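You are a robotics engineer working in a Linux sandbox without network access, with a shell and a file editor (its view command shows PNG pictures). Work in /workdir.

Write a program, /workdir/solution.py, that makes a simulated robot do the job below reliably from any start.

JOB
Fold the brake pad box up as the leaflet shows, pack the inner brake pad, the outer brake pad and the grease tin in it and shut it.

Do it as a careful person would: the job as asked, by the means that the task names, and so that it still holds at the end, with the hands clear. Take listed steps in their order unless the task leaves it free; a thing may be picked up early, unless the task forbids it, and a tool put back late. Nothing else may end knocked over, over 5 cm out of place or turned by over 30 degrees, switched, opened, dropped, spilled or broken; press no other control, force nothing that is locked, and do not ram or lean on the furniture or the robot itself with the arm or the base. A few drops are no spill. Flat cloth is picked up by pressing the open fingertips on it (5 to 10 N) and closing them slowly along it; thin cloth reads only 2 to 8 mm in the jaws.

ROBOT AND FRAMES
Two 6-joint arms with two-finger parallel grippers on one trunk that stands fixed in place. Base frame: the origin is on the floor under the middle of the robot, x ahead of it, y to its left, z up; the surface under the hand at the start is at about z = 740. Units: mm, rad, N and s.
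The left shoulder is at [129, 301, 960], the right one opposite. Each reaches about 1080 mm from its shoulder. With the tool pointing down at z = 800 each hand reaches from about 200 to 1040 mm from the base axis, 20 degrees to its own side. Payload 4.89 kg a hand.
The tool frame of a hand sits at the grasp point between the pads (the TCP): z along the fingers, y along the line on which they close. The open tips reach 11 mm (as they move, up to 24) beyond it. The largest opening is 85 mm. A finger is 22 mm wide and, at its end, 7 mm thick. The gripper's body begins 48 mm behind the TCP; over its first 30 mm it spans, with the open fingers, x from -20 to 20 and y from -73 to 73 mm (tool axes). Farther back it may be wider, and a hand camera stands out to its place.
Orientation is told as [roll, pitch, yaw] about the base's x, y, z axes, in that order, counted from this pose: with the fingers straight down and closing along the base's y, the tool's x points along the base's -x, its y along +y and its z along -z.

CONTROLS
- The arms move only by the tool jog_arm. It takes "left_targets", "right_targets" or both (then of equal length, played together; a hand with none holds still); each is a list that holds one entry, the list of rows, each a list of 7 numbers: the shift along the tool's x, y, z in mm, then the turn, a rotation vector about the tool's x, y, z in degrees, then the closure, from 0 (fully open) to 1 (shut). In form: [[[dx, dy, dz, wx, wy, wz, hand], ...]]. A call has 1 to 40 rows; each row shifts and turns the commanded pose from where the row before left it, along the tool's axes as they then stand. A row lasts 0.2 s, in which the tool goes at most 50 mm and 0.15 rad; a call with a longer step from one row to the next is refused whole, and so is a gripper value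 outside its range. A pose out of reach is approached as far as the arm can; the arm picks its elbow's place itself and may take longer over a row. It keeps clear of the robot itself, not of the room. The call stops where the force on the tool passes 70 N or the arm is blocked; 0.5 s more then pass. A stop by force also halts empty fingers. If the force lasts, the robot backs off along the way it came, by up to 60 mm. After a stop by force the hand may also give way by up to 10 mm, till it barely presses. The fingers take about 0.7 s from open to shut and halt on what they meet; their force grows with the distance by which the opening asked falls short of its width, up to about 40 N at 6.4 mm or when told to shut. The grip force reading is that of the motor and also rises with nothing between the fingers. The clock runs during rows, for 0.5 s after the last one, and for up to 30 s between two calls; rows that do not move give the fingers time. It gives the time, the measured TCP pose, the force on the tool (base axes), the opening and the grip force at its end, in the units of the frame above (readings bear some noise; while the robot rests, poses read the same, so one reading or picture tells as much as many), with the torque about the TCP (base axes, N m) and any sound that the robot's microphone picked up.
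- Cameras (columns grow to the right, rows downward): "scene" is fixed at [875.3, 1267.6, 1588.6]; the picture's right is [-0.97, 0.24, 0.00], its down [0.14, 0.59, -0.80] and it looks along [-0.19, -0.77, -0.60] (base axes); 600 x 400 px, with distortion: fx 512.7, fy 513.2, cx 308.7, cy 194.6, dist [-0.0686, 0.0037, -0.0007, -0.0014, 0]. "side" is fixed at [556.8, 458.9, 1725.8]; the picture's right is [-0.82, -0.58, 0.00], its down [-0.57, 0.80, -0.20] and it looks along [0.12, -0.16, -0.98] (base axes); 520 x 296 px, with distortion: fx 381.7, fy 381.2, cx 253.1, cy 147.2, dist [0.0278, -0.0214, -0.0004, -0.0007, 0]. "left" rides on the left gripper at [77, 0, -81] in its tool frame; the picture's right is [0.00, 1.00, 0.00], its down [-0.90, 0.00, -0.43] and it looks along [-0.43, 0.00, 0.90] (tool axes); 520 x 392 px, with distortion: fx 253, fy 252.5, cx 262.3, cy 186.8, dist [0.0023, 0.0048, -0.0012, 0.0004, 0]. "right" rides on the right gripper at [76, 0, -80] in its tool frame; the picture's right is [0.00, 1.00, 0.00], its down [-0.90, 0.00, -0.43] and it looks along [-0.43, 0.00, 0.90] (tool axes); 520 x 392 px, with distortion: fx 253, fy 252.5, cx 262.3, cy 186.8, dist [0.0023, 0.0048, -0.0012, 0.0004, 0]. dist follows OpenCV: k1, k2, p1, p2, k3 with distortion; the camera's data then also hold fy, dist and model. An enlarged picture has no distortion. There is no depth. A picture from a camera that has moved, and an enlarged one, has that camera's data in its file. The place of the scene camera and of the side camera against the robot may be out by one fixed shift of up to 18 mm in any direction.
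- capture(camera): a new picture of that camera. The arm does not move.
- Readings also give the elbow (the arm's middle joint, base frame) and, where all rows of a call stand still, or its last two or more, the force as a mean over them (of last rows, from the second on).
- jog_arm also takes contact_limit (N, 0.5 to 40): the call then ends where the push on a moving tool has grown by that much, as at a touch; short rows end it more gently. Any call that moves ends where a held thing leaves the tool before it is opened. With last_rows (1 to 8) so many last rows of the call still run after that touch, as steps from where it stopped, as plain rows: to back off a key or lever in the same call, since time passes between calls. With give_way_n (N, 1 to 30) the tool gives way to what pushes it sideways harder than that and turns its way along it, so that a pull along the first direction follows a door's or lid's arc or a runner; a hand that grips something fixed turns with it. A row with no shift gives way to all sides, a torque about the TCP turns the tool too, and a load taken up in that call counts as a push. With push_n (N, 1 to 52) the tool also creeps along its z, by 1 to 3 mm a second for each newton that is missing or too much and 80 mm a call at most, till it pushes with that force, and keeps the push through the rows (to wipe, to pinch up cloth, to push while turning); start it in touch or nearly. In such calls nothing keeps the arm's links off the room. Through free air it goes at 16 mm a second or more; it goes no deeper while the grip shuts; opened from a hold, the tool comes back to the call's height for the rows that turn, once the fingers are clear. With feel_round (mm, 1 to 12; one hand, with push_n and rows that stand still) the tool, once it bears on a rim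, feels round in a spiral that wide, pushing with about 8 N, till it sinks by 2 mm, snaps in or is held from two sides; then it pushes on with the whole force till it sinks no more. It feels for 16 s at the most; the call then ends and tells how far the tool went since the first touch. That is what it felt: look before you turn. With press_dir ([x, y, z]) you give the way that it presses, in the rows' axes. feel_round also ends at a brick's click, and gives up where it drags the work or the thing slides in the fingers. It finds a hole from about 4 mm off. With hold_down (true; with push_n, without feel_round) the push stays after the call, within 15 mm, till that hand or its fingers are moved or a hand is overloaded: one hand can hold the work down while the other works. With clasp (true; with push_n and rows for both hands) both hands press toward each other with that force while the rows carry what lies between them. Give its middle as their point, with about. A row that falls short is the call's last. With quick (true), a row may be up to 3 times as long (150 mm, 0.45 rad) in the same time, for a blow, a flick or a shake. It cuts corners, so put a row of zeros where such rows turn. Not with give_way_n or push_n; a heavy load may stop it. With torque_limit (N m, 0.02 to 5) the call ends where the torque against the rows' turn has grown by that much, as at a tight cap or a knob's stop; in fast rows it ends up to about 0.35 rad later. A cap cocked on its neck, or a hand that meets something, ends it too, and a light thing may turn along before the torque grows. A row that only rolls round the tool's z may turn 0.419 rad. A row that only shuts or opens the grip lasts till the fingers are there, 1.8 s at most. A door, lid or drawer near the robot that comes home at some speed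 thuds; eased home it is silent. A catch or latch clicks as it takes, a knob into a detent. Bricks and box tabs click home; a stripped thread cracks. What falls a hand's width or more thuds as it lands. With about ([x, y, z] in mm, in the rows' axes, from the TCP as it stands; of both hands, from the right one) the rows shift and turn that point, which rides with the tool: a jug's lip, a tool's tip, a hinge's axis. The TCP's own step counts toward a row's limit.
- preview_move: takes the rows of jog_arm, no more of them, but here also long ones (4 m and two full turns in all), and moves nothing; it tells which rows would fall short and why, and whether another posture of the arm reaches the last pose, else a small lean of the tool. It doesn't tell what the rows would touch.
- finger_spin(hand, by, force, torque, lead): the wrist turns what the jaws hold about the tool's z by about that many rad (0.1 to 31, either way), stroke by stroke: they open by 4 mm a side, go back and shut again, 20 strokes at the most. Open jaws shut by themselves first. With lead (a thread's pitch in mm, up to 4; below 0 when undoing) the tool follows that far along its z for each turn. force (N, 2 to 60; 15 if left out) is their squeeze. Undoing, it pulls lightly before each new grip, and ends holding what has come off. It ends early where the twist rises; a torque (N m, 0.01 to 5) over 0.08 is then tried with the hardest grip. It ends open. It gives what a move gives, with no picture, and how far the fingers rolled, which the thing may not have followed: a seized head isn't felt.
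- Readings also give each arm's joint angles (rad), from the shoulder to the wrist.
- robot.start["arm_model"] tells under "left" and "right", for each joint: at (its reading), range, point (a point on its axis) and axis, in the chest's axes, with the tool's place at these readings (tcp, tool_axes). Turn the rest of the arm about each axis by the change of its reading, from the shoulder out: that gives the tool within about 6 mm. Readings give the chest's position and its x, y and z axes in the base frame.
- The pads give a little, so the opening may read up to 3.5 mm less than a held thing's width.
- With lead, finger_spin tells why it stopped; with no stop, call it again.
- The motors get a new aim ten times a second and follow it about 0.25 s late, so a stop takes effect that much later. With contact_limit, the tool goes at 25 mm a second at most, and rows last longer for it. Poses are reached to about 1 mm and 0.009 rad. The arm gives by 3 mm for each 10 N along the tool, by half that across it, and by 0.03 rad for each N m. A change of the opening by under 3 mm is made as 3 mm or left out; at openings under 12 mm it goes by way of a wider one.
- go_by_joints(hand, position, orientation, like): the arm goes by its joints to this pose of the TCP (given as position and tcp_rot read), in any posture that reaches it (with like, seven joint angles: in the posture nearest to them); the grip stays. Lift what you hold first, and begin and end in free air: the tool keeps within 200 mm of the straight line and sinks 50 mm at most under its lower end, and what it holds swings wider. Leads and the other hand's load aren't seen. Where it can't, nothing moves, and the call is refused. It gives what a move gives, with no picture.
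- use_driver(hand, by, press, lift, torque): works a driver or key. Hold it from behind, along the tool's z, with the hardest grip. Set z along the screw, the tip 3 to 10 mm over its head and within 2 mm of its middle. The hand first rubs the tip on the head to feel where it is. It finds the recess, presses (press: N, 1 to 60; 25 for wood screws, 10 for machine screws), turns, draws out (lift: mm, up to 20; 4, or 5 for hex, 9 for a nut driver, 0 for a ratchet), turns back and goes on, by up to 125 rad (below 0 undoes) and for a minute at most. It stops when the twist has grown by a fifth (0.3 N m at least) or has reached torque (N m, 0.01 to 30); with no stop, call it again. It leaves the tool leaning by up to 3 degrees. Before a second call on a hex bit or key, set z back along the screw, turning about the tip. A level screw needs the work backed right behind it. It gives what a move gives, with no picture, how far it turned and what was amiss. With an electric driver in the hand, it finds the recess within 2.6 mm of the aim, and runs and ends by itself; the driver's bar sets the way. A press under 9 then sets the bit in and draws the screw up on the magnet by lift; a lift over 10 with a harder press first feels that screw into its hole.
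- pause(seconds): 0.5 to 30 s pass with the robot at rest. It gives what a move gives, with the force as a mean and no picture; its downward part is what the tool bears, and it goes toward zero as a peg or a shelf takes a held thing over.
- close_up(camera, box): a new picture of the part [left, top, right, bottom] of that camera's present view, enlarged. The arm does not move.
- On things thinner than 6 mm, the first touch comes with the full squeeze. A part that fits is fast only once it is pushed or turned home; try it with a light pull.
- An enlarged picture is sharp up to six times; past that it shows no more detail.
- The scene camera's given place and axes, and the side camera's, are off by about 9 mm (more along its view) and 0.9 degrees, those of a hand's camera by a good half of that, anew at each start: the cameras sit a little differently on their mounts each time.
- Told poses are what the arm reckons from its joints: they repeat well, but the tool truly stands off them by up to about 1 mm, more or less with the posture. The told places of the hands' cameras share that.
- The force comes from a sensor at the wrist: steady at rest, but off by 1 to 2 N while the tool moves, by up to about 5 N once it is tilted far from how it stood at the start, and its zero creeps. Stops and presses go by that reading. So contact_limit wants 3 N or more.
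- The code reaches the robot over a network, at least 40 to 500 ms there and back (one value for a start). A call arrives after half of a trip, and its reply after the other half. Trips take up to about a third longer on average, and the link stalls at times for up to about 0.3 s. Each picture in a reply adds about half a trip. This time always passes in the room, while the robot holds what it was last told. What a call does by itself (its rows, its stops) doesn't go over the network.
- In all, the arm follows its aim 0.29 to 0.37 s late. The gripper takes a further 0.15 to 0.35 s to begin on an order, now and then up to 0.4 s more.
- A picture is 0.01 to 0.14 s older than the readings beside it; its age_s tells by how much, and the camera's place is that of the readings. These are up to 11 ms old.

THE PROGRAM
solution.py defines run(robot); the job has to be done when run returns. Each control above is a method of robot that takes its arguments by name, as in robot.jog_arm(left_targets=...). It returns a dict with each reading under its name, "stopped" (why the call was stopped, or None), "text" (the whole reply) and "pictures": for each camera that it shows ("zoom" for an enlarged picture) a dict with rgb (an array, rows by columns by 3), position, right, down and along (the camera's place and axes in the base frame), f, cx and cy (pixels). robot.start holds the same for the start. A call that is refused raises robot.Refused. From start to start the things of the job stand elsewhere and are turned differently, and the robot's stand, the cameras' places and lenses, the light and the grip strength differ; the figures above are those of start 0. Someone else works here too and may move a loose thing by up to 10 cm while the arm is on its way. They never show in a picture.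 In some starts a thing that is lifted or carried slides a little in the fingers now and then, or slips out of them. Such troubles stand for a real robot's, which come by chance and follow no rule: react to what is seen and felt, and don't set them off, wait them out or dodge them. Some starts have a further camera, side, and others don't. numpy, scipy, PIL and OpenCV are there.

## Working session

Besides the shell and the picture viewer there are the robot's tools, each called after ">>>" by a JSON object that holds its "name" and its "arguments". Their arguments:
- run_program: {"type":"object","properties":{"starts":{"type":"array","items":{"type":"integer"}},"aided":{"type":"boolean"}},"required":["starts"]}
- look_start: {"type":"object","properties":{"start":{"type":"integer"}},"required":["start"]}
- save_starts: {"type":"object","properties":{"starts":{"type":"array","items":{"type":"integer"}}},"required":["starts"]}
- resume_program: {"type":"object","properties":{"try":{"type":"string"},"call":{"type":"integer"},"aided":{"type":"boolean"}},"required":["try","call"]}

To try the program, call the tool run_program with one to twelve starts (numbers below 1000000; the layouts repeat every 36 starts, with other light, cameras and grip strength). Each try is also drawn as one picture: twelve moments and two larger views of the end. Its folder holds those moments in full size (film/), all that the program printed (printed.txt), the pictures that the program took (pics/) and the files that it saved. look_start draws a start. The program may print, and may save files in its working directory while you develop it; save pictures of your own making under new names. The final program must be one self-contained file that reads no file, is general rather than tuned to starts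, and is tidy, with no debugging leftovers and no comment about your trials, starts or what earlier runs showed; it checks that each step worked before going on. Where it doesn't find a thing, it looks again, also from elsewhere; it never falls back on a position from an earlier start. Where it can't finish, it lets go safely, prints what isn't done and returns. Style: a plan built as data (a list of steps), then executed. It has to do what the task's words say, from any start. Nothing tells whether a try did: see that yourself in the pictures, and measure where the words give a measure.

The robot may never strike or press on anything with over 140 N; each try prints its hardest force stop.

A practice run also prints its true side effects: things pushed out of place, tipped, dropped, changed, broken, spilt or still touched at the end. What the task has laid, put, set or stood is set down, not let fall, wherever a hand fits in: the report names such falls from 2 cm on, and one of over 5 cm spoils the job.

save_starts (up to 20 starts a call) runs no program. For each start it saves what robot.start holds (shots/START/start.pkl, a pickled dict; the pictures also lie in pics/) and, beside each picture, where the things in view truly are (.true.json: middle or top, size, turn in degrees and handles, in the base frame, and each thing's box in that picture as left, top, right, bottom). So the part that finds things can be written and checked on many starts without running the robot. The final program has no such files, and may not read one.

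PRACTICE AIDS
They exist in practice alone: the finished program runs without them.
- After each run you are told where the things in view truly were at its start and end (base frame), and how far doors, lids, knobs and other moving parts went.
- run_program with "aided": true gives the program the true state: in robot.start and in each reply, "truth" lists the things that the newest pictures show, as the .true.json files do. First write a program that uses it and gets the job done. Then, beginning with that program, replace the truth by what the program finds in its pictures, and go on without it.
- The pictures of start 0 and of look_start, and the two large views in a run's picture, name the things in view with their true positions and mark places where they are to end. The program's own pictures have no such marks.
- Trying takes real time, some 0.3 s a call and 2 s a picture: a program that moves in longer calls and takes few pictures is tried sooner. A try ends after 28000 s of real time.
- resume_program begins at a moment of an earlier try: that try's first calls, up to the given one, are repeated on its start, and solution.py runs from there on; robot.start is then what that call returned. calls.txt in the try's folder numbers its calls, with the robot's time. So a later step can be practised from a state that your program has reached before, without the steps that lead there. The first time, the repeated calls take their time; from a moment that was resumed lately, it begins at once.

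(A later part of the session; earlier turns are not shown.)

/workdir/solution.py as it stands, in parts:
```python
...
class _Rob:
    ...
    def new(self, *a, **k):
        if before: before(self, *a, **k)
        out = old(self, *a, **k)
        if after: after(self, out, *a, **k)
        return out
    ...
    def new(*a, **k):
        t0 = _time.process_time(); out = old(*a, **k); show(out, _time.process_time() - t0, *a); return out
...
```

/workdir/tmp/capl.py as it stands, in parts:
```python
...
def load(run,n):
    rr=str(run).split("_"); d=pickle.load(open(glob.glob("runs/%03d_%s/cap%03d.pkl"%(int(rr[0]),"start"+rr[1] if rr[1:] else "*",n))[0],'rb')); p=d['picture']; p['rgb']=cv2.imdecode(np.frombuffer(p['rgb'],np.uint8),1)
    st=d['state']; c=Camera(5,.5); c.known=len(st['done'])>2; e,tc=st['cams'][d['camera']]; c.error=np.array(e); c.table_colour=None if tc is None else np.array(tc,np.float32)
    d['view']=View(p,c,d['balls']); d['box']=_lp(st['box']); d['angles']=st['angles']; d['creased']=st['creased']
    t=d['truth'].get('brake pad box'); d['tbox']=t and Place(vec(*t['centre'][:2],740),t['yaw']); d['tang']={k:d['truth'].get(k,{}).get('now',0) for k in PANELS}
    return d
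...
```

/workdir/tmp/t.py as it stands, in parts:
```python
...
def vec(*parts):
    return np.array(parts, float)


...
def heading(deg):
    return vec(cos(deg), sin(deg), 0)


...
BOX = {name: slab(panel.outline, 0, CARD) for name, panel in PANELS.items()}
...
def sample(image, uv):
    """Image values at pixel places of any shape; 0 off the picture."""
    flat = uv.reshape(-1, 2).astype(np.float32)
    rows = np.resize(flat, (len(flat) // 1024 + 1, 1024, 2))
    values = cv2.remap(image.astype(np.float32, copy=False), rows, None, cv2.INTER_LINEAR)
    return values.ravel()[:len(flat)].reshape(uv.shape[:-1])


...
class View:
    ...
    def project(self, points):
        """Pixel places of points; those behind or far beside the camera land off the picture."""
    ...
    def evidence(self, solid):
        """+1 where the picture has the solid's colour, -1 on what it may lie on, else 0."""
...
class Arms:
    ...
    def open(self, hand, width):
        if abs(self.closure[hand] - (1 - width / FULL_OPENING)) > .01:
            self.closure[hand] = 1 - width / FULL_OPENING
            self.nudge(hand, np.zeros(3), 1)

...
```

```bash
cd /workdir; cat src/e_plan.py
```

```text
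# ---------------------------------------------------------------- the room

def thing_balls(name, place):
    """Centres of balls of radius 25 that cover a pad or the tin."""
    return place.to_base(np.array([(x, 0, 5) for x in ((-32, 0, 32) if SOLIDS[name] is PAD else (0,))]))


def nearest(points, others):
    """Least distance from each set of points to the others."""
    return cKDTree(others).query(points)[0].min(-1)


class Room:
    """What is known of the workplace, and how far an arm keeps from everything in it."""

    def __init__(self):
        self.table = self.leaflet = self.box = None
        self.angles, self.things = dict(FLAT), {}

    def from_leaflet(self, points):
        if self.leaflet is None:
            return points[..., 2] - TABLE_Z - LEAFLET_HEIGHT
        x, y, z = np.moveaxis(self.leaflet.to_local(points), -1, 0)
        face = unit(vec(-LEAFLET_HEIGHT, LEAFLET_RIDGE))
        before = np.maximum.reduce([face[0] * y + face[1] * z, y - LEAFLET_DEPTH, z - LEAFLET_HEIGHT])
        return np.hypot(np.maximum(before, 0), np.maximum(abs(x) - LEAFLET_HALF, 0))

    def from_wall(self, points):
        """The table's edge behind the leaflet counts as a wall."""
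        if self.leaflet is None:
            return np.full(points.shape[:-1], np.inf)
        back = self.leaflet.axes[:, 1] @ self.table.axes[:, :2]
        i = np.argmax(abs(back))
        return TABLE_HALF[i] - np.sign(back[i]) * self.table.to_local(points)[..., i]

    def from_table_edge(self, points):
        return (TABLE_HALF - abs(self.table.to_local(points)[..., :2])).min(-1)

    def loose(self, but=()):
        return np.concatenate([np.zeros((1, 3))] + [thing_balls(*thing) for thing in self.things.items()
                                                    if thing[0] not in but])

    def things_near(self, points, reach):
        return [name for name, thing in self.things.items() if nearest(thing_balls(name, thing), points) < reach]

    def low_card(self, places):
        """Points of the card that lie low enough to meet a loose thing, with the box at each of these places."""
        points = card_points(self.angles)
        return np.concatenate([place.to_base(points[points[:, 2] < 25][::2]) for place in places])

    def card(self, above=-1):
        """Points on the box's card, but for those that lie lower than above."""
        if self.box is None:
            return np.zeros((1, 3))
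        points = card_points(self.angles)
        return np.concatenate([np.zeros((1, 3)), self.box.to_base(points[points[:, 2] > above])])

    def margin(self, hand, tips, Rs, but=()):
        """For each pose how many mm the arm has to spare, and the balls that cover it."""
        arm = Posture(hand, tips, Rs)
        around = np.minimum(self.from_leaflet(arm.balls), self.from_wall(arm.balls)) - RADII - 10
        stand = np.maximum(arm.balls[..., 0] - 150, arm.balls[..., 2] - 820) - RADII
        things = self.loose(but)
        low = gaps(arm.balls[:, :12], RADII[:12], things, np.full(len(things), 25.))
        return np.minimum.reduce([arm.slack, around.min(1), stand.min(1), 2 * low + 16]), arm.balls


def between(balls, others):
    """Gap from each of several arms to all of the other arm's poses."""
    return gaps(balls, RADII, others.reshape(-1, 3), np.tile(RADII, len(others)))


def alone(hand, balls):
    """The margin that an arm has from the other one at its rest."""
    return between(balls, RESTING[OTHER[hand]]) - 15


def from_card(balls, card):
    """Gap from the gripper and the wrist of each of several arms to the card."""
    low = balls[:, :len(GRIPPER) + 5]
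    return gaps(low, RADII[:low.shape[1]], card, np.zeros(len(card)))


# ---------------------------------------------------------------- routes and viewpoints

REST = {'left': (vec(380, 450, 1080), tool(-X)), 'right': (vec(380, -370, 1080), tool(-X))}
RESTING = {hand: Posture(hand, *stack([REST[hand]])).balls for hand in HANDS}
ROW_SHIFT, ROW_TURN = 45, 7.5


def unwound(hand, pose):
    """A hand's axes as a lean and a heading that runs on through the wrist's range."""
    arm, R = Posture(hand, *stack([pose])), pose[1]
    axis = np.cross(-Z, R[:, 2])
    lean = axis / max(np.linalg.norm(axis), 1e-9) * np.degrees(np.arctan2(np.linalg.norm(axis), -R[2, 2]))
    about = arm.pan[0] + 180 - arm.roll[0]
    return np.append(lean, about + wrap(bearing(spin(-lean) @ R[:, 0]) - about))


def routes(hand, start, goal, winding):
    """Ways between two poses, as lists of poses: up, across at some height, and down."""
    def over(pose, height):
        tip = pose[0] + max(height - pose[0][2], 0) * Z
        arm = Posture(hand, *stack([(tip, pose[1])]))
        inward = unit((arm.shoulder[0] - tip) * (1, 1, 0))
        return tip + inward * np.clip((25 - arm.slack[0]) / 2, 0, (tip[2] - pose[0][2]) / 2)
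    first, last, chance = unwound(hand, start), unwound(hand, goal), np.random.default_rng(0)
    for height in (0, 70, 130, 210, 290, 360):
        up, down = over(start, TABLE_Z + height), over(goal, TABLE_Z + height)
        middle = (up + down) / 2
        aside = np.cross(unit(down - up + 1e-3), Z)
        bends = [(k * (REST[hand][0] - middle) * (1, 1, 0), .5) for k in (0, .3, .6, 1)]
        bends += [(k * aside, .5) for k in (130, -130, 260, -260)]
        bends += [(chance.normal(size=3) * (130, 130, min(height / 3, 40)), chance.random(4)) for _ in range(40 * winding)]
        for bend, share in bends:
            stops = [(start[0], first), (up, first), (middle + bend, first + (last - first) * share),
                     (down, last), (goal[0], last)]
            poses = []
            for (p, a), (q, b) in zip(stops, stops[1:]):
                n = int(np.ceil(max(np.linalg.norm(q - p) / ROW_SHIFT, np.linalg.norm(b - a) / ROW_TURN) - 1e-6))
                poses += [(p + (q - p) * k, spin((a + (b - a) * k)[:3]) @ tool(heading((a + (b - a) * k)[3])))
                          for k in np.arange(1, n + 1) / max(n, 1)]
            if min(tip[2] for tip, _ in poses or [goal]) >= min(start[0][2], goal[0][2]) - 1:
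                yield poses or [goal]


def fall_risk(poses):
    """A thing may slip from the jaws, so it is carried low."""
    return sum(max(tip[2] - TABLE_Z - 40, 0) for tip, _ in poses) / 3


def plan_route(room, hand, start, goal, other, carried=None, winding=False):
    """(effort, poses) for the easiest way that keeps clear of everything; poses is None if there is none.

    other are the other arm's balls. The card is given a wide berth, of which a part can be spared in need.
    """
    card, leeway = room.card(6), (0, 16, 0, 10, 0) if carried else (0, 44, 0)

    def margins(poses, between_them=(1 / 3, 2 / 3)):
        tips, Rs = stack(poses)
        spare, balls = room.margin(hand, tips, Rs, [carried])
        before = np.concatenate([balls[:1], balls[:-1]])
        free = 2 * np.min([from_card(balls + k * (before - balls), card) for k in (0, *between_them)], 0)
        if not carried:
            return np.array([spare, free - 50, between(balls, other[None]) - 10])
        load = np.array([thing_balls(carried, Place(tip + 12 * Z, bearing(R[:, 0]))) for tip, R in poses])
        return np.array([spare, free - 36, between(balls, other[None]) - 10,
                         2 * nearest(load, card) - 70, room.from_table_edge(tips) - 25])

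    def tightness(poses):
        """An end may lie closer to something than is wanted; the way has to get clear from there."""
        tips, spare = stack(poses)[0], margins(poses)
        away = np.linalg.norm(tips - tips[[0, -1], None], axis=-1)
        lack = (np.minimum((ends[..., None] + away / 10).min(1), 2) - 2 - spare).max(1).clip(0)
        return np.inf if (lack > leeway).any() else (np.maximum(20 - spare.min(0), 0) ** 2).sum() / 40 + 60 * lack.sum()
    ends, best = margins([start, goal], ()), (np.inf, None)
    if ends[2, 1] < -8:
        return best
    ways = [(len(poses) + (fall_risk(poses) if carried else 0), poses)
            for poses in routes(hand, start, goal, winding or bool(carried))]
    for effort, poses in sorted(ways, key=lambda way: way[0]):
        if effort < best[0]:
            best = min(best, (effort + tightness([start] + poses), poses), key=lambda way: way[0])
    return best


def side_step(room, hand, start, other):
    """A short straight way that takes a hand as far as can be from the other arm."""
    shifts = np.array([70 * unit(vec(*way)) for way in itertools.product((-1, 0, 1), repeat=3) if any(way)])
    tips = (start[0] + np.linspace(0, 1, 5)[:, None, None] * shifts).reshape(-1, 3)
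    spare, balls = room.margin(hand, tips, np.tile(start[1], (len(tips), 1, 1)))
    spare = np.minimum(spare, 2 * from_card(balls, room.card())).reshape(5, -1)
    gap = between(balls, other[None]).reshape(5, -1)
    clear = (spare.min(0) >= np.minimum(spare[0], 5) - 1) & (gap.min(0) >= gap[0] - 1)
    if not clear.any():
        return None
    return [(tip, start[1]) for tip in tips.reshape(5, -1, 3)[1:, np.argmax(np.where(clear, gap[-1], -np.inf))]]


LEANS = [(X, 0)] + [(heading(to), lean) for lean in (15, 30, 45) for to in range(0, 360, 45)]
LOOK_AXES = np.array([tool(heading(yaw), *lean) for lean in LEANS for yaw in range(0, 360, 30)])
CAMERA_AT = vec(77, 0, -105)
CAMERA_AXES = np.array([(0, -.9, -.43), (1, 0, 0), (0, -.43, .9)])
SIGHT = unit(vec(-.19, 0, .98))


def viewpoints(room, hand, points, others, distance, cost):
    """(score, pose) for the poses from which a hand's camera best sees the points.

    cost(eyes, Rs) adds to their price; others are the other arm's balls, now and to come.
    """
    Rs = np.tile(LOOK_AXES, (3, 1, 1))
    far = np.repeat(distance * vec(1, 1.2, 1.5), len(LOOK_AXES))
    eyes = (points.min(0) + points.max(0)) / 2 - far[:, None] * (Rs @ SIGHT)
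    tips = eyes - Rs @ CAMERA_AT
    spare, balls = room.margin(hand, tips, Rs)
    spare = np.minimum.reduce([spare, between(balls, others) - 25, from_card(balls, room.card()) - 25])
    keep = spare > 12
    if not keep.any():
        return []
    Rs, far, eyes, tips, spare = Rs[keep], far[keep], eyes[keep], tips[keep], spare[keep]
    rays = points - eyes[:, None]
    x, y, z = np.moveaxis(rays @ Rs @ CAMERA_AXES, -1, 0)
    inside = (abs(x) < .95 * z) & (y > -.68 * z) & (y < .13 * z)
    to_balls = others[0] - eyes[:, None]
    along = np.clip(rays @ to_balls.transpose(0, 2, 1) / (rays ** 2).sum(-1, keepdims=True), 0, 1)
    apart = (to_balls ** 2).sum(-1)[:, None] - along ** 2 * (rays ** 2).sum(-1, keepdims=True)
    seen = inside & (apart > (RADII + 5) ** 2).all(-1)
    score = 100 * seen.mean(1) + np.minimum(spare, 30) / 2 - 40 * far / distance - cost(eyes, Rs)
    return [(score[i], (tips[i], Rs[i])) for i in np.argsort(-score)[:60:3]]


def angle_to(Rs, R):
    return np.degrees(np.arccos(np.clip(((Rs * R).sum((-1, -2)) - 1) / 2, -1, 1)))


def slant(rays, direction):
    return np.degrees(np.arccos(np.clip(rays @ unit(direction) / np.linalg.norm(rays, axis=-1), -1, 1)))


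# ---------------------------------------------------------------- choosing hands and places

def moves_of(actions):
    parts = [sum(action.stages, action.moves) + action.rest if isinstance(action, Lift)
             else getattr(action, 'moves', [action]) for action in actions]
    return [move for part in parts for move in part if isinstance(move, Move)]


def key_poses(moves, spacing=35):
    """A thinned list of poses that stands for the moves, with the way in and out from above."""
    kept = [(moves[0].tip + 50 * Z, moves[0].R), (moves[-1].tip + 50 * Z, moves[-1].R)]
    extremes = [pick(moves, key=lambda move: move.tip[i]) for i in range(2) for pick in (min, max)]
    for apart, some in ((5, extremes), (spacing, moves)):
        for move in some:
            if min(np.linalg.norm(move.tip - tip) for tip, _ in kept) > apart:
                kept.append(move[:2])
    return stack(kept)


PRESS_AXES = [(tool(heading(to + twist), heading(to), lean), lean / 6 + (twist > 0))
              for lean in (12, 21, 30) for to in range(0, 360, 45) for twist in (0, 45, 90, 180, 270, 315)]
ENOUGH = 25


def cramped(hand, tip):
    """A small price for working close to the shoulder, where the arm is at its stiffest."""
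    return max(400 - np.linalg.norm((tip - SHOULDER[hand])[:2]), 0) / 12


class Chooser:
    """The ways to make one fold from these angles: which hand works, and how the other holds."""

    def __init__(self, fold_, angles):
        self.ways = []
        card = np.concatenate([card_points({**angles, **stage}) for stage in [{}] + fold_.stages])
        card = np.concatenate([-100 * Z[None], card[card[:, 2] > 8]])
        tips, Rs = stack([resting_on(vec(x, y, CARD), R) for x, y in fold_.spots for R, _ in PRESS_AXES])
        cost = np.tile([cost for _, cost in PRESS_AXES], len(fold_.spots))
        balls, radii = gripper_balls(tips, Rs), GRIPPER[:, 3]
        free = from_card(balls, card)
        for R in fold_.facings:
            actions = fold_.actions(R, angles)
            poses = key_poses(moves_of(actions))
            worker = gripper_balls(*poses).reshape(-1, 3)
            room = np.minimum(3 * free, gaps(balls, radii, worker, np.tile(radii, len(poses[0]))) + 8)
            keep = np.flatnonzero(room > 5)
            keep = keep[np.argsort(cost[keep] - np.minimum(room[keep], ENOUGH), kind='stable')]
            self.ways.append((actions, poses, tips[keep], Rs[keep], cost[keep], room[keep]))

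    def best(self, room, place, but=(), tried=()):
        """(margin, working hand, its actions, the holding hand's pose in the box frame)

        Of ways with about the same margin, one that hasn't been tried is taken.
        """
        best, top = (-np.inf, None, None, None), -np.inf
        for (actions, poses, tips, Rs, cost, free), hand in itertools.product(self.ways, HANDS):
            spare, worker = room.margin(hand, *place.pose(poses), but)
            limit = min(spare.min(), ENOUGH)
            cost = (cost + 8 * min(tried.count((hand, tuple(actions[0].R[:, 0]))), 2)
                    + cramped(hand, place.to_base(actions[0].tip)))
            if limit - 2 <= top:
                continue
            held, holder = room.margin(OTHER[hand], *place.pose((tips, Rs)), but)
            bound = np.minimum(np.minimum(held, free), limit)
            order = np.argsort(cost - bound, kind='stable')
            for i in range(0, len(order), 24):
                some = order[i:i + 24]
                if bound[some[0]] - cost[some[0]] <= top:
                    break
                margin = np.minimum(bound[some], between(holder[some], worker))
                k = np.argmax(margin - cost[some])
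                if margin[k] - cost[some[k]] > top:
                    top, best = margin[k] - cost[some[k]], (margin[k], hand, actions, (tips[some[k]], Rs[some[k]]))
        return best


class Shutter:
    """The two ways to share out the shutting between the hands."""
    swing = key_poses([LID_WAIT] + LID_SWING + LID_TUCK)
    tuck = key_poses([FLAP_WAIT] + BACKSTOP + FLAP_TUCK)
    ways = [(None, swing), (None, tuck)]

    def best(self, room, place, but=(), tried=()):
        """(margin, the hand that swings the lid)"""
        margins = []
        for hand in HANDS:
            a, swinger = room.margin(hand, *place.pose(self.swing), but)
            b, tucker = room.margin(OTHER[hand], *place.pose(self.tuck), but)
            margins.append((min(a.min(), b.min(), between(swinger, tucker).min() + 5, ENOUGH), hand))
        return max(margins)


def footing(choosers):
    """The points of the box frame at which fingers work low over the table."""
    tips = np.concatenate([way[1][0] for chooser in choosers for way in chooser.ways])
    return tips[tips[:, 2] < 30]


def way_of_box(start, goal):
    """Places that the box passes: it slides, then it turns."""
    shift, turn = goal.origin - start.origin, wrap(goal.yaw - start.yaw)
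    slid = [start.moved(*(k * shift)[:2]) for k in np.linspace(0, 1, int(np.linalg.norm(shift) / 25) + 2)]
    return slid, [slid[-1].moved(0, 0, k * turn) for k in np.linspace(0, 1, int(abs(turn) / 5) + 2)]


def on_table(room, place, choosers):
    """How far the box, and the fingers that bear on the table, keep from its edges."""
    tips = np.concatenate([footing(choosers), raised(PANELS['floor'].outline, 0)])
    return room.from_table_edge(place.to_base(tips[tips[:, 2] < 13])).min() + 10


def work_place(room, choosers, effort, turns):
    """The nearest place for the box at which all these steps are in easy reach.

    The box stays where it is unless another place gives more margin than the effort of a move.
    """
    card, order = card_points(room.angles)[::3], list(choosers)
    options = sorted((np.hypot(dx, dy) / 70 + (turn != 0) * (3 + abs(turn) / 20) + effort * any((dx, dy, turn)),
                      dx, dy, turn)
                     for dx, dy in itertools.product(range(-560, 561, 20), repeat=2) for turn in turns)
    best, top = room.box, -np.inf
    for cost, *change in options:
        if ENOUGH - cost <= top:
            break
        place = room.box.moved(*change)
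        if max(np.linalg.norm((place.origin - shoulder)[:2]) for shoulder in SHOULDER.values()) > 960:
            continue
        margin = min(on_table(room, place, choosers) - 5, room.from_leaflet(place.to_base(card)).min() - 15, ENOUGH)
        if margin - cost <= max(top, -10) or min(room.from_leaflet(passed.to_base(card)).min()
                                                 for passed in way_of_box(room.box, place)[1]) < 15:
            continue
        for chooser in list(order):
            margin = min(margin, chooser.best(room, place, SOLIDS)[0])
            if margin - cost <= top:
                order.insert(0, order.pop(order.index(chooser)))
                break
        else:
            best, top = place, margin - cost
    return best


SLIDE_AXES = [(tool(heading(to + twist), heading(to), lean), lean / 5 + (twist > 0))
              for lean in (8, 20, 30, 40) for to in range(0, 360, 30) for twist in (0, 90, 180, 270)]


def presses(room, hand, spots, places, but, card):
    """Ways for a hand to press on one of the spots all along the places, the best first.

    Each is (margin less cost, spot, tool axes, the arm's balls).
    """
    ways = [(spot, R, cost) for spot in spots for R, cost in SLIDE_AXES]
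    margin, arms = ENOUGH, []
    for i, lift in ((0, 50), (0, 28), (0, 0), (len(places) // 2, 0), (-1, 0)):
        place = places[i]
        tips, Rs = stack([resting_on(place.to_base(spot) + lift * Z, R) for spot, R, _ in ways])
        spare, balls = room.margin(hand, tips, Rs, but)
        margin = np.minimum.reduce([spare.clip(None, margin), 3 * from_card(balls, card(place)), alone(hand, balls),
                                    room.from_table_edge(tips) - 10])
        arms.append(balls)
    arms = np.stack(arms, 1)
    return sorted([(margin[i] - cost, spot, R, arms[i]) for i, (spot, R, cost) in enumerate(ways) if margin[i] > 3],
                  key=lambda way: -way[0])


def box_presses(room, places, turning, packed):
    """{hand: (spot, tool axes)} for sliding the box with one hand, or for turning the flat blank with two."""
    standing = card_points(room.angles)
    standing = np.concatenate([-100 * Z[None], standing[standing[:, 2] > 8]])
    spots = [(0, 47), (0, -43)] if packed else [(0, 0), (0, 47), (0, -43)]
    if turning:
        spots = [(s * x, e * y) for s in (-1, 1) for e in (-1, 1) for x, y in ((60, 45), (112, 92))] + [(0, 200)]
    ways = {hand: presses(room, hand, raised(spots, CARD), places, SOLIDS, lambda place: place.to_base(standing))
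            for hand in HANDS}
    if turning:
        found = [(min(a[0], b[0]) + np.linalg.norm(a[1] - b[1]) / 20, {'left': a[1:3], 'right': b[1:3]})
                 for a, b in itertools.product(ways['left'][::6][:40], ways['right'][::6][:40])
                 if np.linalg.norm(a[1] - b[1]) > 140 and between(a[3], b[3]).min() > 15]
    else:
        found = [(way[0], {hand: way[1:3]}) for hand in HANDS for way in ways[hand][:1]]
    if not found:
        raise Trouble('the box is out of reach for sliding')
    return max(found, key=lambda way: way[0])[1]


def free_ground(room, name, balls):
    """How far a thing, given by its balls at each of some places, lies from all else on the table."""
    return np.minimum.reduce([nearest(balls, room.card()) - 25, nearest(balls, room.loose([name])) - 50,
                              room.from_leaflet(balls).min(1) - 32, room.from_table_edge(balls).min(1) - 40])


SHIFTS = raised(sorted(itertools.product(range(-750, 751, 15), repeat=2), key=lambda shift: np.hypot(*shift)), 0)


def thing_slide(room, name):
    """(contacts, places) for the shortest slide that brings a thing to where a hand can grasp it."""
    thing, standing = room.things[name], room.card(8)
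    balls = thing_balls(name, thing)
    shifts = SHIFTS[free_ground(room, name, balls + SHIFTS[:, None]) > 6]
    least = min(free_ground(room, name, balls[None])[0] - 3, 4)
    for slack, wanted, apart in ((0, 18, 75), (0, 18, 0), (12, 8, 0)):
        passable = (shift for shift in shifts[nearest(balls + shifts[:, None], standing) > apart]
                    if free_ground(room, name, balls + np.linspace(0, 1, 16)[:, None, None] * shift).min() > least - slack)
        good = (shift for shift in passable if best_grasp(room, name, thing.moved(*shift[:2])) > wanted)
        for shift in itertools.islice(good, 30):
            places = way_of_box(thing, thing.moved(*shift[:2]))[0]
            found = [(way[0], {hand: way[1:3]}) for hand in HANDS
                     for way in presses(room, hand, [THING_HEIGHT * Z], places, [name], lambda _: standing)[:1]]
            if found:
                return max(found, key=lambda way: way[0])[1], places
    raise Trouble(f'there is no way to slide the {name}')


# Where each thing goes in the box, and the direction across which the jaws then hold it.
BERTHS = {INNER: (vec(-49, 3, CARD), X), OUTER: (vec(49, 3, CARD), X), GREASE: (vec(0, 3, CARD), Y)}
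GRASP_OPENING, CARRY_HEIGHT, CROSS_HEIGHT = 62, 30, 58
OPEN_FINGERS = np.array([(0, s * y, -z) for s in (-1, 1) for y, z in ((36, 12), (38, 32), (46, 56))], float)
DOORSTEPS = raised([(-160, -20), (160, -20), (0, -160), (-160, -110), (160, -110)], 0)


def grasp_margins(room, name, hand, tips, Rs):
    """How many mm a hand has to spare in these poses round a thing, with its fingers open."""
    spare, balls = room.margin(hand, tips, Rs, [name])
    above, balls_above = room.margin(hand, tips + 45 * Z, Rs, [name])
    fingers = tips[:, None] + OPEN_FINGERS @ Rs.transpose(0, 2, 1)
    return np.minimum.reduce([spare, above, alone(hand, balls_above), 3 * from_card(balls, room.card(8)),
                              3 * (nearest(fingers, room.loose([name])) - 30), 3 * (nearest(fingers, room.card()) - 9),
                              2 * (room.from_leaflet(fingers).min(1) - 15)])


def grasps(room, name, thing, hand):
    """(margins, tips, tool axes) for the ways in which a hand can take a thing across its width."""
    tips, Rs = stack([(thing.origin - Z, tool(heading(thing.yaw + turn)))
                      for turn in range(0, 360, 180 if SOLIDS[name] is PAD else 30)])
    return np.minimum(grasp_margins(room, name, hand, tips, Rs), ENOUGH), tips, Rs


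def best_grasp(room, name, thing):
    return max(grasps(room, name, thing, hand)[0].max() for hand in HANDS)


def parkings(room, name, hand, grasp, keep_off):
    """(worth, pose) for setting down a thing held in this grasp, near by but off these points; the best first."""
    ways = []
    for turn in (0, -45, 45, -90, 90):
        place = Place(grasp[0] * (1, 1, 0) + TABLE_Z * Z, bearing(grasp[1][:, 0]) + turn)
        balls = thing_balls(name, place) + SHIFTS[:, None]
        free = np.minimum(free_ground(room, name, balls), nearest(balls, keep_off) - 10)
        shifts, free = SHIFTS[free > 15][::2], free[free > 15][::2]
        if len(shifts):
            tips, Rs = place.origin - Z + shifts, np.tile(tool(heading(place.yaw)), (len(shifts), 1, 1))
            margin = np.minimum(grasp_margins(room, name, hand, tips, Rs), free).clip(None, 1.6 * ENOUGH)
            worth, sector = margin - np.linalg.norm(shifts, axis=1) / 25 - abs(turn) / 30, bearing(shifts.T) // 60
            chosen = [np.argmax(np.where(sector == k, worth, -np.inf)) for k in np.unique(sector)]
            ways += [(worth[i], (tips[i], Rs[i])) for i in chosen if margin[i] > 0]
    return sorted(ways, key=lambda way: -way[0])


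def lifted(pose):
    return pose[0] + CARRY_HEIGHT * Z, pose[1]


def best_carry(room, name, ways):
    """The best of ways (worth, hand, grasp, where to, and more) to carry a thing, once their routes count too."""
    best = (-np.inf, None)
    for worth, hand, grasp, goal, *more in sorted(ways, key=lambda way: -way[0])[:16]:
        if worth > best[0]:
            effort = plan_route(room, hand, lifted(grasp), lifted(goal), RESTING[OTHER[hand]][0], name)[0]
            best = max(best, (worth - effort / 8, (hand, grasp, goal, *more)), key=lambda way: way[0])
    if best[1] is None:
        raise Trouble(f'no hand can carry the {name} to where it should go')
    return best[1]


def clearing(room, name, keep_off):
    """(hand, grasp, where to set it down) for taking a thing off these points."""
    return best_carry(room, name, [
        (worth + 2 * margin, hand, (tip, R), pose) for hand in HANDS
        for margin, tip, R in sorted(zip(*grasps(room, name, room.things[name], hand)), key=lambda way: -way[0])[:2]
        if margin > 0 for worth, pose in parkings(room, name, hand, (tip, R), keep_off)[:6]])


def packing(room, name):
    """(hand, grasp, the pose beside the box that a thing is carried to, its pose in the box's frame)"""
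    (berth, across), ways = BERTHS[name], []
    options = {hand: grasps(room, name, room.things[name], hand) for hand in HANDS}
    for (hand, (spare, tips, Rs)), side, step in itertools.product(options.items(), (-1, 1), DOORSTEPS):
        R = tool(side * np.cross(across, Z))
        poses = [room.box.pose((tip, R)) for tip in (step + CARRY_HEIGHT * Z, berth + CROSS_HEIGHT * Z, berth)]
        there, balls = room.margin(hand, *stack(poses), SOLIDS)
        margin = np.minimum(spare, min(there.min(), alone(hand, balls).min(), room.from_table_edge(poses[0][0]) - 5))
        worth = margin - angle_to(Rs, poses[0][1]) / 40 - np.linalg.norm(poses[0][0] - tips, axis=1) / 50
        ways += [(worth[i], hand, (tips[i], Rs[i]), room.box.pose((step, R)), (berth, R))
                 for i in np.argsort(-worth)[:3] if margin[i] > 0]
    return best_carry(room, name, ways)
```

```bash
cd /workdir; python - <<'E'
import json,glob
from PIL import Image
fs=['534_right','542_right','546_left','574_left','583_right','591_right']
ims=[Image.open(f'runs/107_start87/pics/{f}.png') for f in fs]
W,H=ims[0].size
o=Image.new('RGB',(3*W,2*H))
for i,m in enumerate(ims): o.paste(m,((i%3)*W,(i//3)*H))
o.save('tmp/v.png')
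E
cat tmp/two.sh; ls -la tmp/fuzz1*; ps aux | grep python | head
```

```text
#!/bin/bash
cd /workdir; cat src/[a-$2]_*.py tmp/$1.py > tmp/t.py; export OMP_NUM_THREADS=1; (python tmp/t.py 0 > tmp/o0.txt 2>&1 & python tmp/t.py 1 > tmp/o1.txt 2>&1; wait); grep -hv '^[0-9]' tmp/o0.txt tmp/o1.txt; grep -h '^[0-9]' tmp/o0.txt tmp/o1.txt | sort -s -n -k1,1
-rw-r--r-- 1 agent agent 0 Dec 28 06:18 tmp/fuzz108.out
-rw-r--r-- 1 agent agent 0 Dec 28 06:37 tmp/fuzz144.out
agent    17835  0.0  0.0   4320  2700 ?        S    06:56   0:00 grep python
```

View /workdir/tmp/v.png

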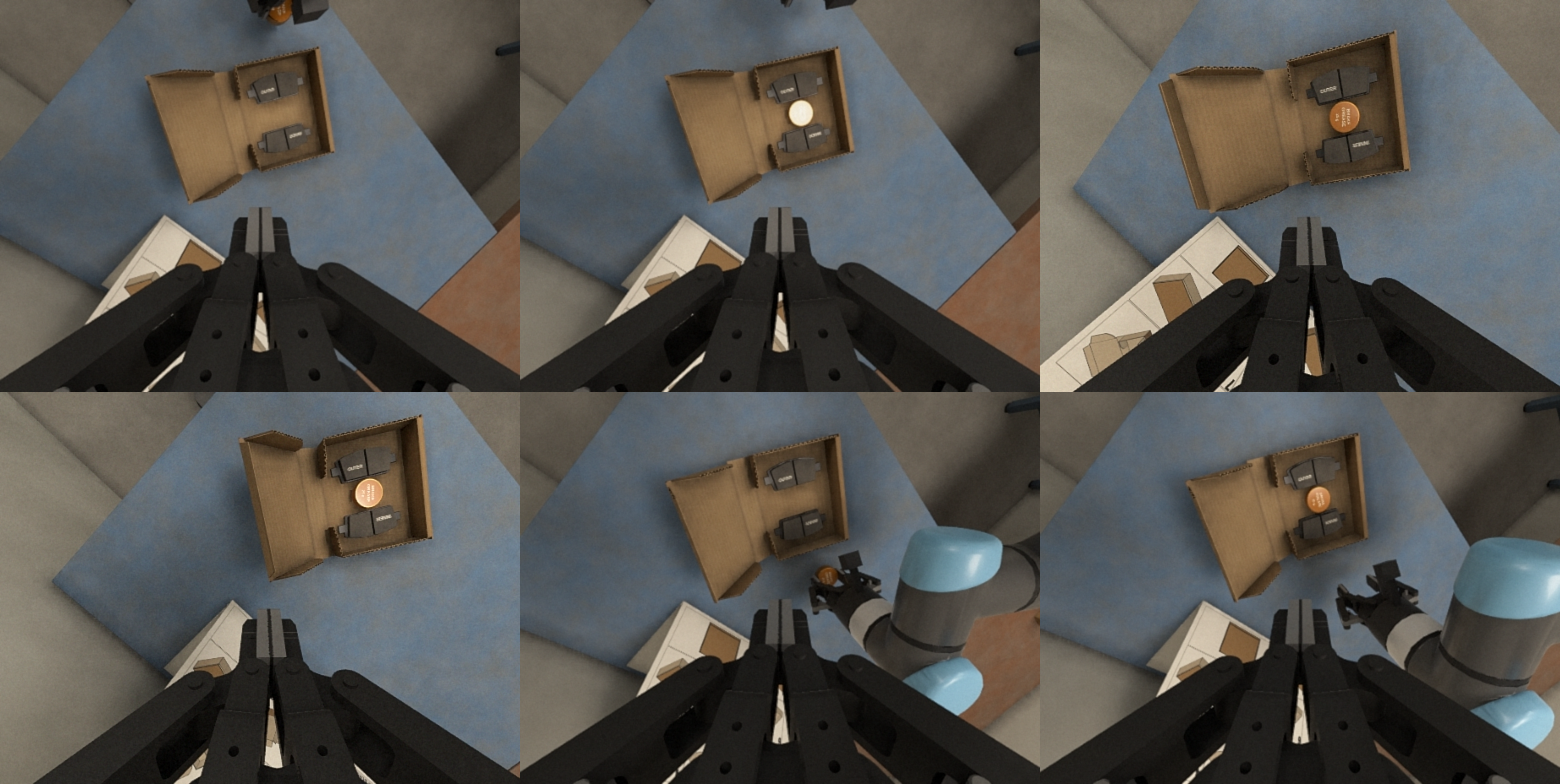

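```bash
cd /workdir; cat tmp/clean.py; tail -5 tmp/o0.txt; echo; tail -3 tmp/o1.txt; grep -cE 'FAIL' tmp/o0.txt tmp/o1.txt; cat tmp/fuzz.py | head -80
```

```text
import glob
exec(''.join(open(f).read() for f in sorted(glob.glob('/workdir/src/[a-g]_*.py'))))
exec(open('/workdir/tmp/capl.py').read())

tmp/o0.txt:0
tmp/o1.txt:0
import pickle,sys,time,traceback
sys.path.insert(0,'tmp'); from lay import L
np.set_printoptions(suppress=True,precision=0)
import os; BASE=int(os.environ.get('BASE',0))
S={**pickle.load(open('tmp/scene0.pkl','rb')),**pickle.load(open('tmp/scene1.pkl','rb'))}
class Fake:
    class Refused(Exception): pass
    def __init__(s,st):
        s.start=st; s.r=dict(st,stopped=None,text=''); s.t=0; s.calls=0
        s.p={h:(np.array(st[h+'_position']),Rotation.from_euler('xyz',st[h+'_tcp_rot']).as_matrix()@TOOL_DOWN) for h in HANDS}
    def jog_arm(s,contact_limit=None,**kw):
        s.calls+=1; s.t+=.8
        for k,rows in kw.items():
            h=k[:-8]; p,R=s.p[h]; assert len(rows[0])<=40
            for r in rows[0]:
                r=np.array(r); assert np.linalg.norm(r[:3])<=50 and np.linalg.norm(r[3:6])<8.59,r
                p,R=p+R@r[:3],R@spin(r[3:6]); s.t+=max(.2,np.linalg.norm(r[:3])/25*bool(contact_limit))/len(kw)
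            s.p[h]=p,R; s.r[h+'_position']=list(p); s.r[h+'_tcp_rot']=Rotation.from_matrix(R@TOOL_DOWN).as_euler('xyz')
            s.r[h+'_grip_width']=max(45,85.2*(1-r[6]))
        return s.r
    def pause(s,seconds): s.t+=seconds; return s.r
class V:
    def __init__(s,p): s.position=p

class Dry(Job):
    def take_in(s,v): return True
    def capture(s,h):
        if h not in HANDS: return None
        s.pics+=1; t,R=s.arms.pose(h); return V(t+R@CAMERA_AT)
    def see_box(s,v,g=(),u=(),l=0): return 0
    def lift_edge(s,h,l): s.perform(h,moves_of([l])); return 0
    def shove(s,h,e,sh): s.arms.clicks=2
    def seat(s,h,st,sh): s.perform(h,st,sh)
    def survey(s):
        b,tb,_,lf=S[s.n]; g=s.rng; s.room.box,s.room.table,s.room.leaflet=[Place(*p).moved(*g.normal(size=3)*k) for p,k in ((b,(2,2,.2)),(tb,(4,4,.3)),(lf,(4,4,.7)))]
        for n in SOLIDS: s.room.things[n]=Place(vec(*L[s.n][n]['centre'][:2],740),L[s.n][n]['yaw']).moved(*g.normal(size=3)*2)
    def look_at_thing(s,name):
        m=s.room.things[name].origin; s.pics+=2; s.go_look(HANDS,m+raised([66*heading(t)[:2] for t in range(0,360,45)],0),220)
    def press_on(s,hand,pose,force):
        s.approach(hand,(pose[0]+6*Z,pose[1]),above=50); s.pressing.add(hand); s.arms.nudge(hand,-6*Z,4)
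    def pick_up(s,name,hand,grasp):
        r=s.room
        if s.moves and s.rng.random()<.35:
            for _ in range(30):
                p=r.things[name].moved(*(s.rng.uniform(40,100)*heading(s.rng.uniform(0,360)))[:2],s.rng.uniform(-30,30))
                b=thing_balls(name,p)[None]
                if min(nearest(b,r.card())[0]-28,nearest(b,r.loose([name]))[0]-50,r.from_leaflet(b).min()-30,r.from_table_edge(b).min()-30)>0:
                    s.moves-=1; s.rest(OTHER[hand]); s.approach(hand,grasp,width=GRASP_OPENING); r.things[name]=p; s.log.append(f'MOVED:{name[0]}'); raise Trouble('moved')
        Job.pick_up(s,name,hand,grasp)
    def follow(s,hand,poses):
        if poses:
            P=Posture(hand,*stack(steps_to(s.arms.aim[hand],[(*p,12) for p in poses])));  g=from_card(P.balls,s.room.card(6))
            if g.min()<min(g[0],g[-1],18)-2: s.log.append(f'gap{g.min():.0f}@{len(s.done)}')
        if poses and hand in s.held:
            top=max(p[0][2] for p in poses)-740
            if top>35: s.log.append(f"^{top:.0f}/{len(poses)}")
            if s.slips and s.rng.random()<.3:
                s.slips-=1; k=s.rng.integers(len(poses)); Job.follow(s,hand,poses[:k+1]); name=s.held.pop(hand); t,R=poses[k]
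                s.room.things[name]=Place(t*(1,1,0)+740*Z,bearing(R[:,0])).moved(*s.rng.normal(size=3)*(5,5,8)); s.log.append(f'SLIP:{name[0]}'); raise Trouble('slip')
        Job.follow(s,hand,poses)
    def slide(s,c,places,f):
        s.log.append(f"{'box' if f>=15 else 'pad' if f==9 else 'tin'}{''.join(h[0] for h in c)}:{np.linalg.norm(places[-1].origin-places[0].origin):.0f}/{places[-1].yaw-places[0].yaw:.0f}"); Job.slide(s,c,places,f)
    def slide_box(s,places,turning):
        Job.slide_box(s,places,turning); s.room.box=s.room.box.moved(*s.rng.normal(size=3)*(4,4,2))
Arms.settle=lambda *a,**k: np.zeros(3)
Press=lambda *a: Dwell(a[3])
fit_outline=lambda views,place,angles,**k: Sighting(place,angles,1)
sight_thing=lambda v,s,p:(p,1)
ts=clearing
def clearing(room,name,keep_off):
    w=ts(room,name,keep_off); j.log.append(f'{name[0]}>{w[0][0]}{np.linalg.norm(w[1][0]-w[2][0]):.0f}'); return w
for n in ([int(a) for a in sys.argv[2:]] or range(int(sys.argv[1])+BASE,BASE+36,2)):
    r=Fake(pickle.load(open(f'shots/{n%36}/start.pkl','rb'))); j=Dry(r); j.n=n%36; j.log=[]; j.pics=0; t0=time.time(); j.rng=np.random.default_rng(n); j.moves=1; j.slips=1
    for step in PLAN:
        j.tried.clear(); bad=0; trouble=False
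        if step.fold: j.room.box=j.room.box.moved(*j.rng.normal(size=3)*(2,2,.4))
        while bad<3:
            try:
                if trouble: j.recover(step)
                j.survey() if step is PLAN[0] else step.do(j); break
```

```bash
cd /workdir; ls -la tmp/o0.txt tmp/o1.txt tmp/t.py; sed -n 80,100p tmp/fuzz.py; ps -ef --forest | grep -v grep | grep -B3 -A3 -E 'two.sh|t\.py' | cut -c1-200; nproc; free -m; cat tmp/capl.py
```

```text
-rw-r--r-- 1 agent agent      0 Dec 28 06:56 tmp/o0.txt
-rw-r--r-- 1 agent agent      0 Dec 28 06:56 tmp/o1.txt
-rw-r--r-- 1 agent agent 108636 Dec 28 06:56 tmp/t.py
                j.survey() if step is PLAN[0] else step.do(j); break
            except Trouble as e:
                trouble=True
                if str(e) not in ('moved','slip'):
                    bad+=1; j.log.append(f'[{step.name}: {e}]' if bad<3 else f'FAIL @{[f.name for f in traceback.extract_tb(e.__traceback__)][1:]}')
                    if bad==1: pickle.dump((j.room.__dict__,j.done,j.packed,j.held,j.arms.aim),open(f'tmp/fz/{n}.pkl','wb'))
        if bad==3: break
        j.done.append(step.name)
        if step is PLAN[2]: j.log.append(f"m{min(c.best(j.room,j.room.box)[0] for c in j.choosers()):.0f}")
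    print(n,*j.log,f'| {r.t:.0f}s cpu {time.time()-t0:.0f}',flush=True)
agent    17884 17880  0 06:56 ?        00:00:00  |               \_ ps -ef --forest
agent    17887 17880  0 06:56 ?        00:00:00  |               \_ cut -c1-200
agent    17270     1  0 06:37 ?        00:00:00  \_ bash /dev/fd/3
agent    17850 17270  0 06:56 ?        00:00:00      \_ /bin/bash tmp/two.sh fuzz g
agent    17852 17850  0 06:56 ?        00:00:00          \_ /bin/bash tmp/two.sh fuzz g
2
               total        used        free      shared  buff/cache   available
Mem:            3984         709        2712          13         819        3275
Swap:              0           0           0
import pickle,sys,glob,time
np.set_printoptions(suppress=True,precision=1,linewidth=200)
def _lp(p): return None if p is None else Place(np.array(p[0]), p[1])
def load(run,n):
    rr=str(run).split("_"); d=pickle.load(open(glob.glob("runs/%03d_%s/cap%03d.pkl"%(int(rr[0]),"start"+rr[1] if rr[1:] else "*",n))[0],'rb')); p=d['picture']; p['rgb']=cv2.imdecode(np.frombuffer(p['rgb'],np.uint8),1)
    st=d['state']; c=Camera(5,.5); c.known=len(st['done'])>2; e,tc=st['cams'][d['camera']]; c.error=np.array(e); c.table_colour=None if tc is None else np.array(tc,np.float32)
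    d['view']=View(p,c,d['balls']); d['box']=_lp(st['box']); d['angles']=st['angles']; d['creased']=st['creased']
    t=d['truth'].get('brake pad box'); d['tbox']=t and Place(vec(*t['centre'][:2],740),t['yaw']); d['tang']={k:d['truth'].get(k,{}).get('now',0) for k in PANELS}
    return d
def overlay(v,place,angles,scale=1):
    im=cv2.resize(v.picture['rgb'][...,::-1].copy(),None,fx=scale,fy=scale,interpolation=cv2.INTER_CUBIC)
    if place is not None:
      for s in placed(BOX,place,angles):
        cv2.polylines(im,[np.round(((v.project(s[len(s)//2:])+.5)*scale-.5)*8).astype('i4')],True,(0,0,255),1,cv2.LINE_AA,3)
    return im
def classes(v):
    im=np.zeros(v.seen.shape+(3,),'u1'); e=v.evidence(BOX); im[e>0]=(0,160,255); im[e<0]=(200,80,0); im[v.seen==0]=(0,90,0); return im
def sheet(ims,cols,name='tmp/a.png'):
    h,w=max(i.shape[0] for i in ims),max(i.shape[1] for i in ims); ims=[np.pad(i,((0,h-i.shape[0]),(0,w-i.shape[1]),(0,0))) for i in ims]
    ims+= [ims[0]*0]*(-len(ims)%cols); cv2.imwrite(name,np.vstack([np.hstack(ims[i:i+cols]) for i in range(0,len(ims),cols)]))
def room_of(st):
    r=Room(); r.box,r.table,r.leaflet=_lp(st['box']),_lp(st['table']),_lp(st['leaflet']); r.angles=st['angles']; r.things={k:_lp(v) for k,v in st['things'].items()}; return r
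def plan_pic(r,poses=(),balls=None,scale=1.3):
    n=int(1170/scale); im=np.full((n,n,3),255,'u1'); px=lambda P:np.stack([(P[...,0]-150)/scale,n-(P[...,1]+500)/scale],-1).round().astype('i4')
    cv2.polylines(im,[px(r.table.to_base(raised(TABLE_HALF*np.array([(-1,-1),(1,-1),(1,1),(-1,1)]),0))),px(r.leaflet.to_base(LEAFLET_CORNERS[[0,2,5,3]]))],True,(255,0,0))
    for p in px(r.card()): cv2.circle(im,tuple(map(int,p)),1,(0,100,200))
    for p in px(r.loose()): cv2.circle(im,tuple(map(int,p)),int(23/scale),0)
    for t,R in poses:
        cv2.circle(im,tuple(map(int,px(t))),3,(0,0,255)); cv2.line(im,tuple(map(int,px(t))),tuple(map(int,px(t+77*R[:,0]))),(0,160,0))
    return im
```

```bash
cd /workdir; cut -c1-220 tmp/fuzz144.out
```

```text
144 o>l96 g>l212 boxl:146/0 boxlr:0/-18 m11 SLIP:o | 1020s cpu 51
145 o>l54 SLIP:o o>l34 boxl:208/0 boxl:120/0 m23 | 965s cpu 31
146 g>l181 MOVED:g o>l283 SLIP:o g>l215 boxl:193/0 boxl:122/0 m13 padl:105/0 | 1049s cpu 254
147 boxl:34/0 m23 padl:90/0 MOVED:i padl:45/0 padr:64/0 | 1047s cpu 113
148 boxl:161/0 m23 MOVED:o SLIP:o padl:54/0 | 986s cpu 48
149 boxl:120/0 boxl:48/0 boxlr:0/18 m23 padr:121/0 MOVED:i padr:60/0 SLIP:i tinr:45/0 | 1101s cpu 144
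150 boxl:192/0 m23 padr:54/0 SLIP:o | 983s cpu 30
151 o>l166 MOVED:o boxl:204/0 m23 padl:121/0 | 953s cpu 66
152 g>l180 MOVED:g g>l181 boxl:136/0 boxlr:0/54 m18 SLIP:o | 999s cpu 84
153 g>l106 boxl:76/0 o>r148 boxlr:0/36 boxl:24/0 boxl:48/0 m21 padr:81/0 MOVED:i padr:62/0 | 1128s cpu 88
154 g>r142 boxl:48/0 boxlr:0/36 m23 boxl:24/0 MOVED:i | 1041s cpu 36
155 g>l257 MOVED:g g>l330 o>l225 boxl:204/0 boxl:152/0 m7 boxl:173/0 | 1026s cpu 72
156 boxl:193/0 boxlr:0/-18 m23 padr:85/0 MOVED:o padr:30/0 | 1029s cpu 38
157 o>r211 MOVED:o o>r291 g>r209 i>r135 SLIP:i boxl:208/0 boxl:152/0 m23 | 1077s cpu 44
158 o>r182 boxl:198/0 m23 padl:76/0 SLIP:o MOVED:o | 1007s cpu 37
159 g>l90 boxl:54/0 boxlr:0/36 m14 MOVED:i padl:45/0 | 971s cpu 59
160 g>l142 SLIP:g g>l75 padl:54/0 i>l521 MOVED:i boxl:205/0 g>l114 o>l218 boxl:99/0 m23 | 1086s cpu 72
161 boxl:202/0 boxl:87/0 m23 padl:54/0 MOVED:o SLIP:o | 1002s cpu 33
162 boxl:204/0 m23 SLIP:i MOVED:g | 942s cpu 31
163 boxl:173/0 boxlr:0/-18 g>l181 boxl:24/0 m23 padl:62/0 MOVED:o SLIP:o | 1038s cpu 42
164 o>l202 MOVED:o o>l223 i>l136 boxl:140/0 g>l200 o>l190 boxl:187/0 m23 | 1087s cpu 84
165 g>l91 o>l399 MOVED:o o>l350 boxl:204/0 boxl:193/0 boxl:24/0 m23 padl:45/0 SLIP:i | 1148s cpu 58
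166 o>r221 boxl:175/0 boxl:24/0 m23 SLIP:i MOVED:g | 1003s cpu 36
167 boxlr:0/18 m18 padr:91/0 MOVED:i padr:81/0 SLIP:i | 1026s cpu 55
168 o>l138 boxl:206/0 boxlr:0/18 m20 padl:75/0 MOVED:i SLIP:o | 1021s cpu 70
169 o>l197 MOVED:o o>l151 g>l181 boxl:200/0 boxl:193/0 m21 padl:30/0 SLIP:g | 1045s cpu 65
170 g>l81 SLIP:g o>l276 MOVED:o o>l233 boxl:170/0 m10 padl:75/0 | 1037s cpu 75
171 boxl:170/0 g>l45 SLIP:g boxlr:0/18 m23 padr:42/0 padr:42/0 | 1030s cpu 48
172 boxl:144/0 m23 MOVED:o SLIP:o | 950s cpu 27
173 boxl:87/0 m23 padl:150/0 MOVED:i padl:15/0 | 962s cpu 38
174 g>l229 MOVED:g i>l302 g>l142 SLIP:g boxl:203/0 boxl:76/0 m17 | 1005s cpu 65
175 o>r380 MOVED:o o>r303 boxl:129/0 boxlr:0/18 m23 SLIP:i | 1025s cpu 50
176 g>l328 SLIP:g g>l186 o>l497 padl:15/0 i>l0 boxl:202/0 boxl:202/0 boxl:54/0 m14 MOVED:g | 1101s cpu 61
177 boxl:107/0 m23 padl:114/0 SLIP:i MOVED:i | 948s cpu 28
178 g>l121 MOVED:g g>l168 boxl:190/0 boxl:87/0 m23 SLIP:g | 1044s cpu 34
179 o>l67 SLIP:o boxl:136/0 m20 padl:60/0 MOVED:g | 978s cpu 30
```

```bash
cd /workdir; cat > tmp/gl.py <<'E'
exec(open('/workdir/tmp/clean.py').read())
d=load('107_87',488); v=d['view']; t=d['truth']['grease tin']; print(t)
c=vec(*t['centre'][:2],761)
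for r in (0,8,14,18,21):
    uv=v.project(np.array([c+r*heading(a) for a in range(0,360,45)]))
    print(r,'w',np.round(sample(v.warmth,uv),2).tolist(),'l',np.round(sample(v.light,uv),2).tolist(),'rgb',v.picture['rgb'][int(uv[0,1]),int(uv[0,0])])
print(np.percentile(v.light[v.evidence(BOX)>0],[50,99,99.9]), np.exp(v.camera.table_colour))
E
python tmp/gl.py; ls runs | tail -30 | tr '\n' ' '
```

```text
{'name': 'grease tin', 'centre': [561.0, 216.0, 752.0], 'size': [46.0, 46.0, 18.0], 'yaw': 4.0, 'tilt': 0, 'foot_top_z': [743.0, 761.0]}
0 w [0.25, 0.25, 0.25, 0.25, 0.25, 0.25, 0.25, 0.25] l [0.8100000023841858, 0.8100000023841858, 0.8100000023841858, 0.8100000023841858, 0.8100000023841858, 0.8100000023841858, 0.8100000023841858, 0.8100000023841858] rgb [244 237 226]
8 w [0.25999999046325684, 0.25999999046325684, 0.2800000011920929, 0.25999999046325684, 0.23999999463558197, 0.25999999046325684, 0.27000001072883606, 0.2800000011920929] l [0.8100000023841858, 0.8100000023841858, 0.800000011920929, 0.8199999928474426, 0.8199999928474426, 0.800000011920929, 0.800000011920929, 0.800000011920929] rgb [241 237 221]
14 w [0.28999999165534973, 0.3100000023841858, 0.3100000023841858, 0.30000001192092896, 0.2800000011920929, 0.28999999165534973, 0.27000001072883606, 0.28999999165534973] l [0.7900000214576721, 0.7799999713897705, 0.7799999713897705, 0.7900000214576721, 0.800000011920929, 0.7900000214576721, 0.8100000023841858, 0.800000011920929] rgb [243 235 219]
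18 w [0.3499999940395355, 0.38999998569488525, 0.3700000047683716, 0.3700000047683716, 0.33000001311302185, 0.3100000023841858, 0.30000001192092896, 0.3199999928474426] l [0.7799999713897705, 0.7400000095367432, 0.7400000095367432, 0.7599999904632568, 0.7799999713897705, 0.7799999713897705, 0.800000011920929, 0.7900000214576721] rgb [246 234 207]
21 w [0.5, 0.5799999833106995, 0.5600000023841858, 0.5299999713897705, 0.41999998688697815, 0.3799999952316284, 0.3700000047683716, 0.4099999964237213] l [0.550000011920929, 0.4099999964237213, 0.36000001430511475, 0.4699999988079071, 0.6399999856948853, 0.7200000286102295, 0.75, 0.699999988079071] rgb [248 228 195]
[-0.1  0.1  0.2] [ 96.5 105.6 114.3]
105_start69 105_start73 105_start75 105_start76 105_start77 105_start78 105_start79 105_start80 105_start81 105_start83 106_start104 106_start109 106_start119 106_start129 106_start133 106_start138 106_start52 106_start69 107_start138 107_start84 107_start85 107_start86 107_start87 107_start88 107_start89 107_start90 107_start91 107_start92 107_start93 107_start94 
```

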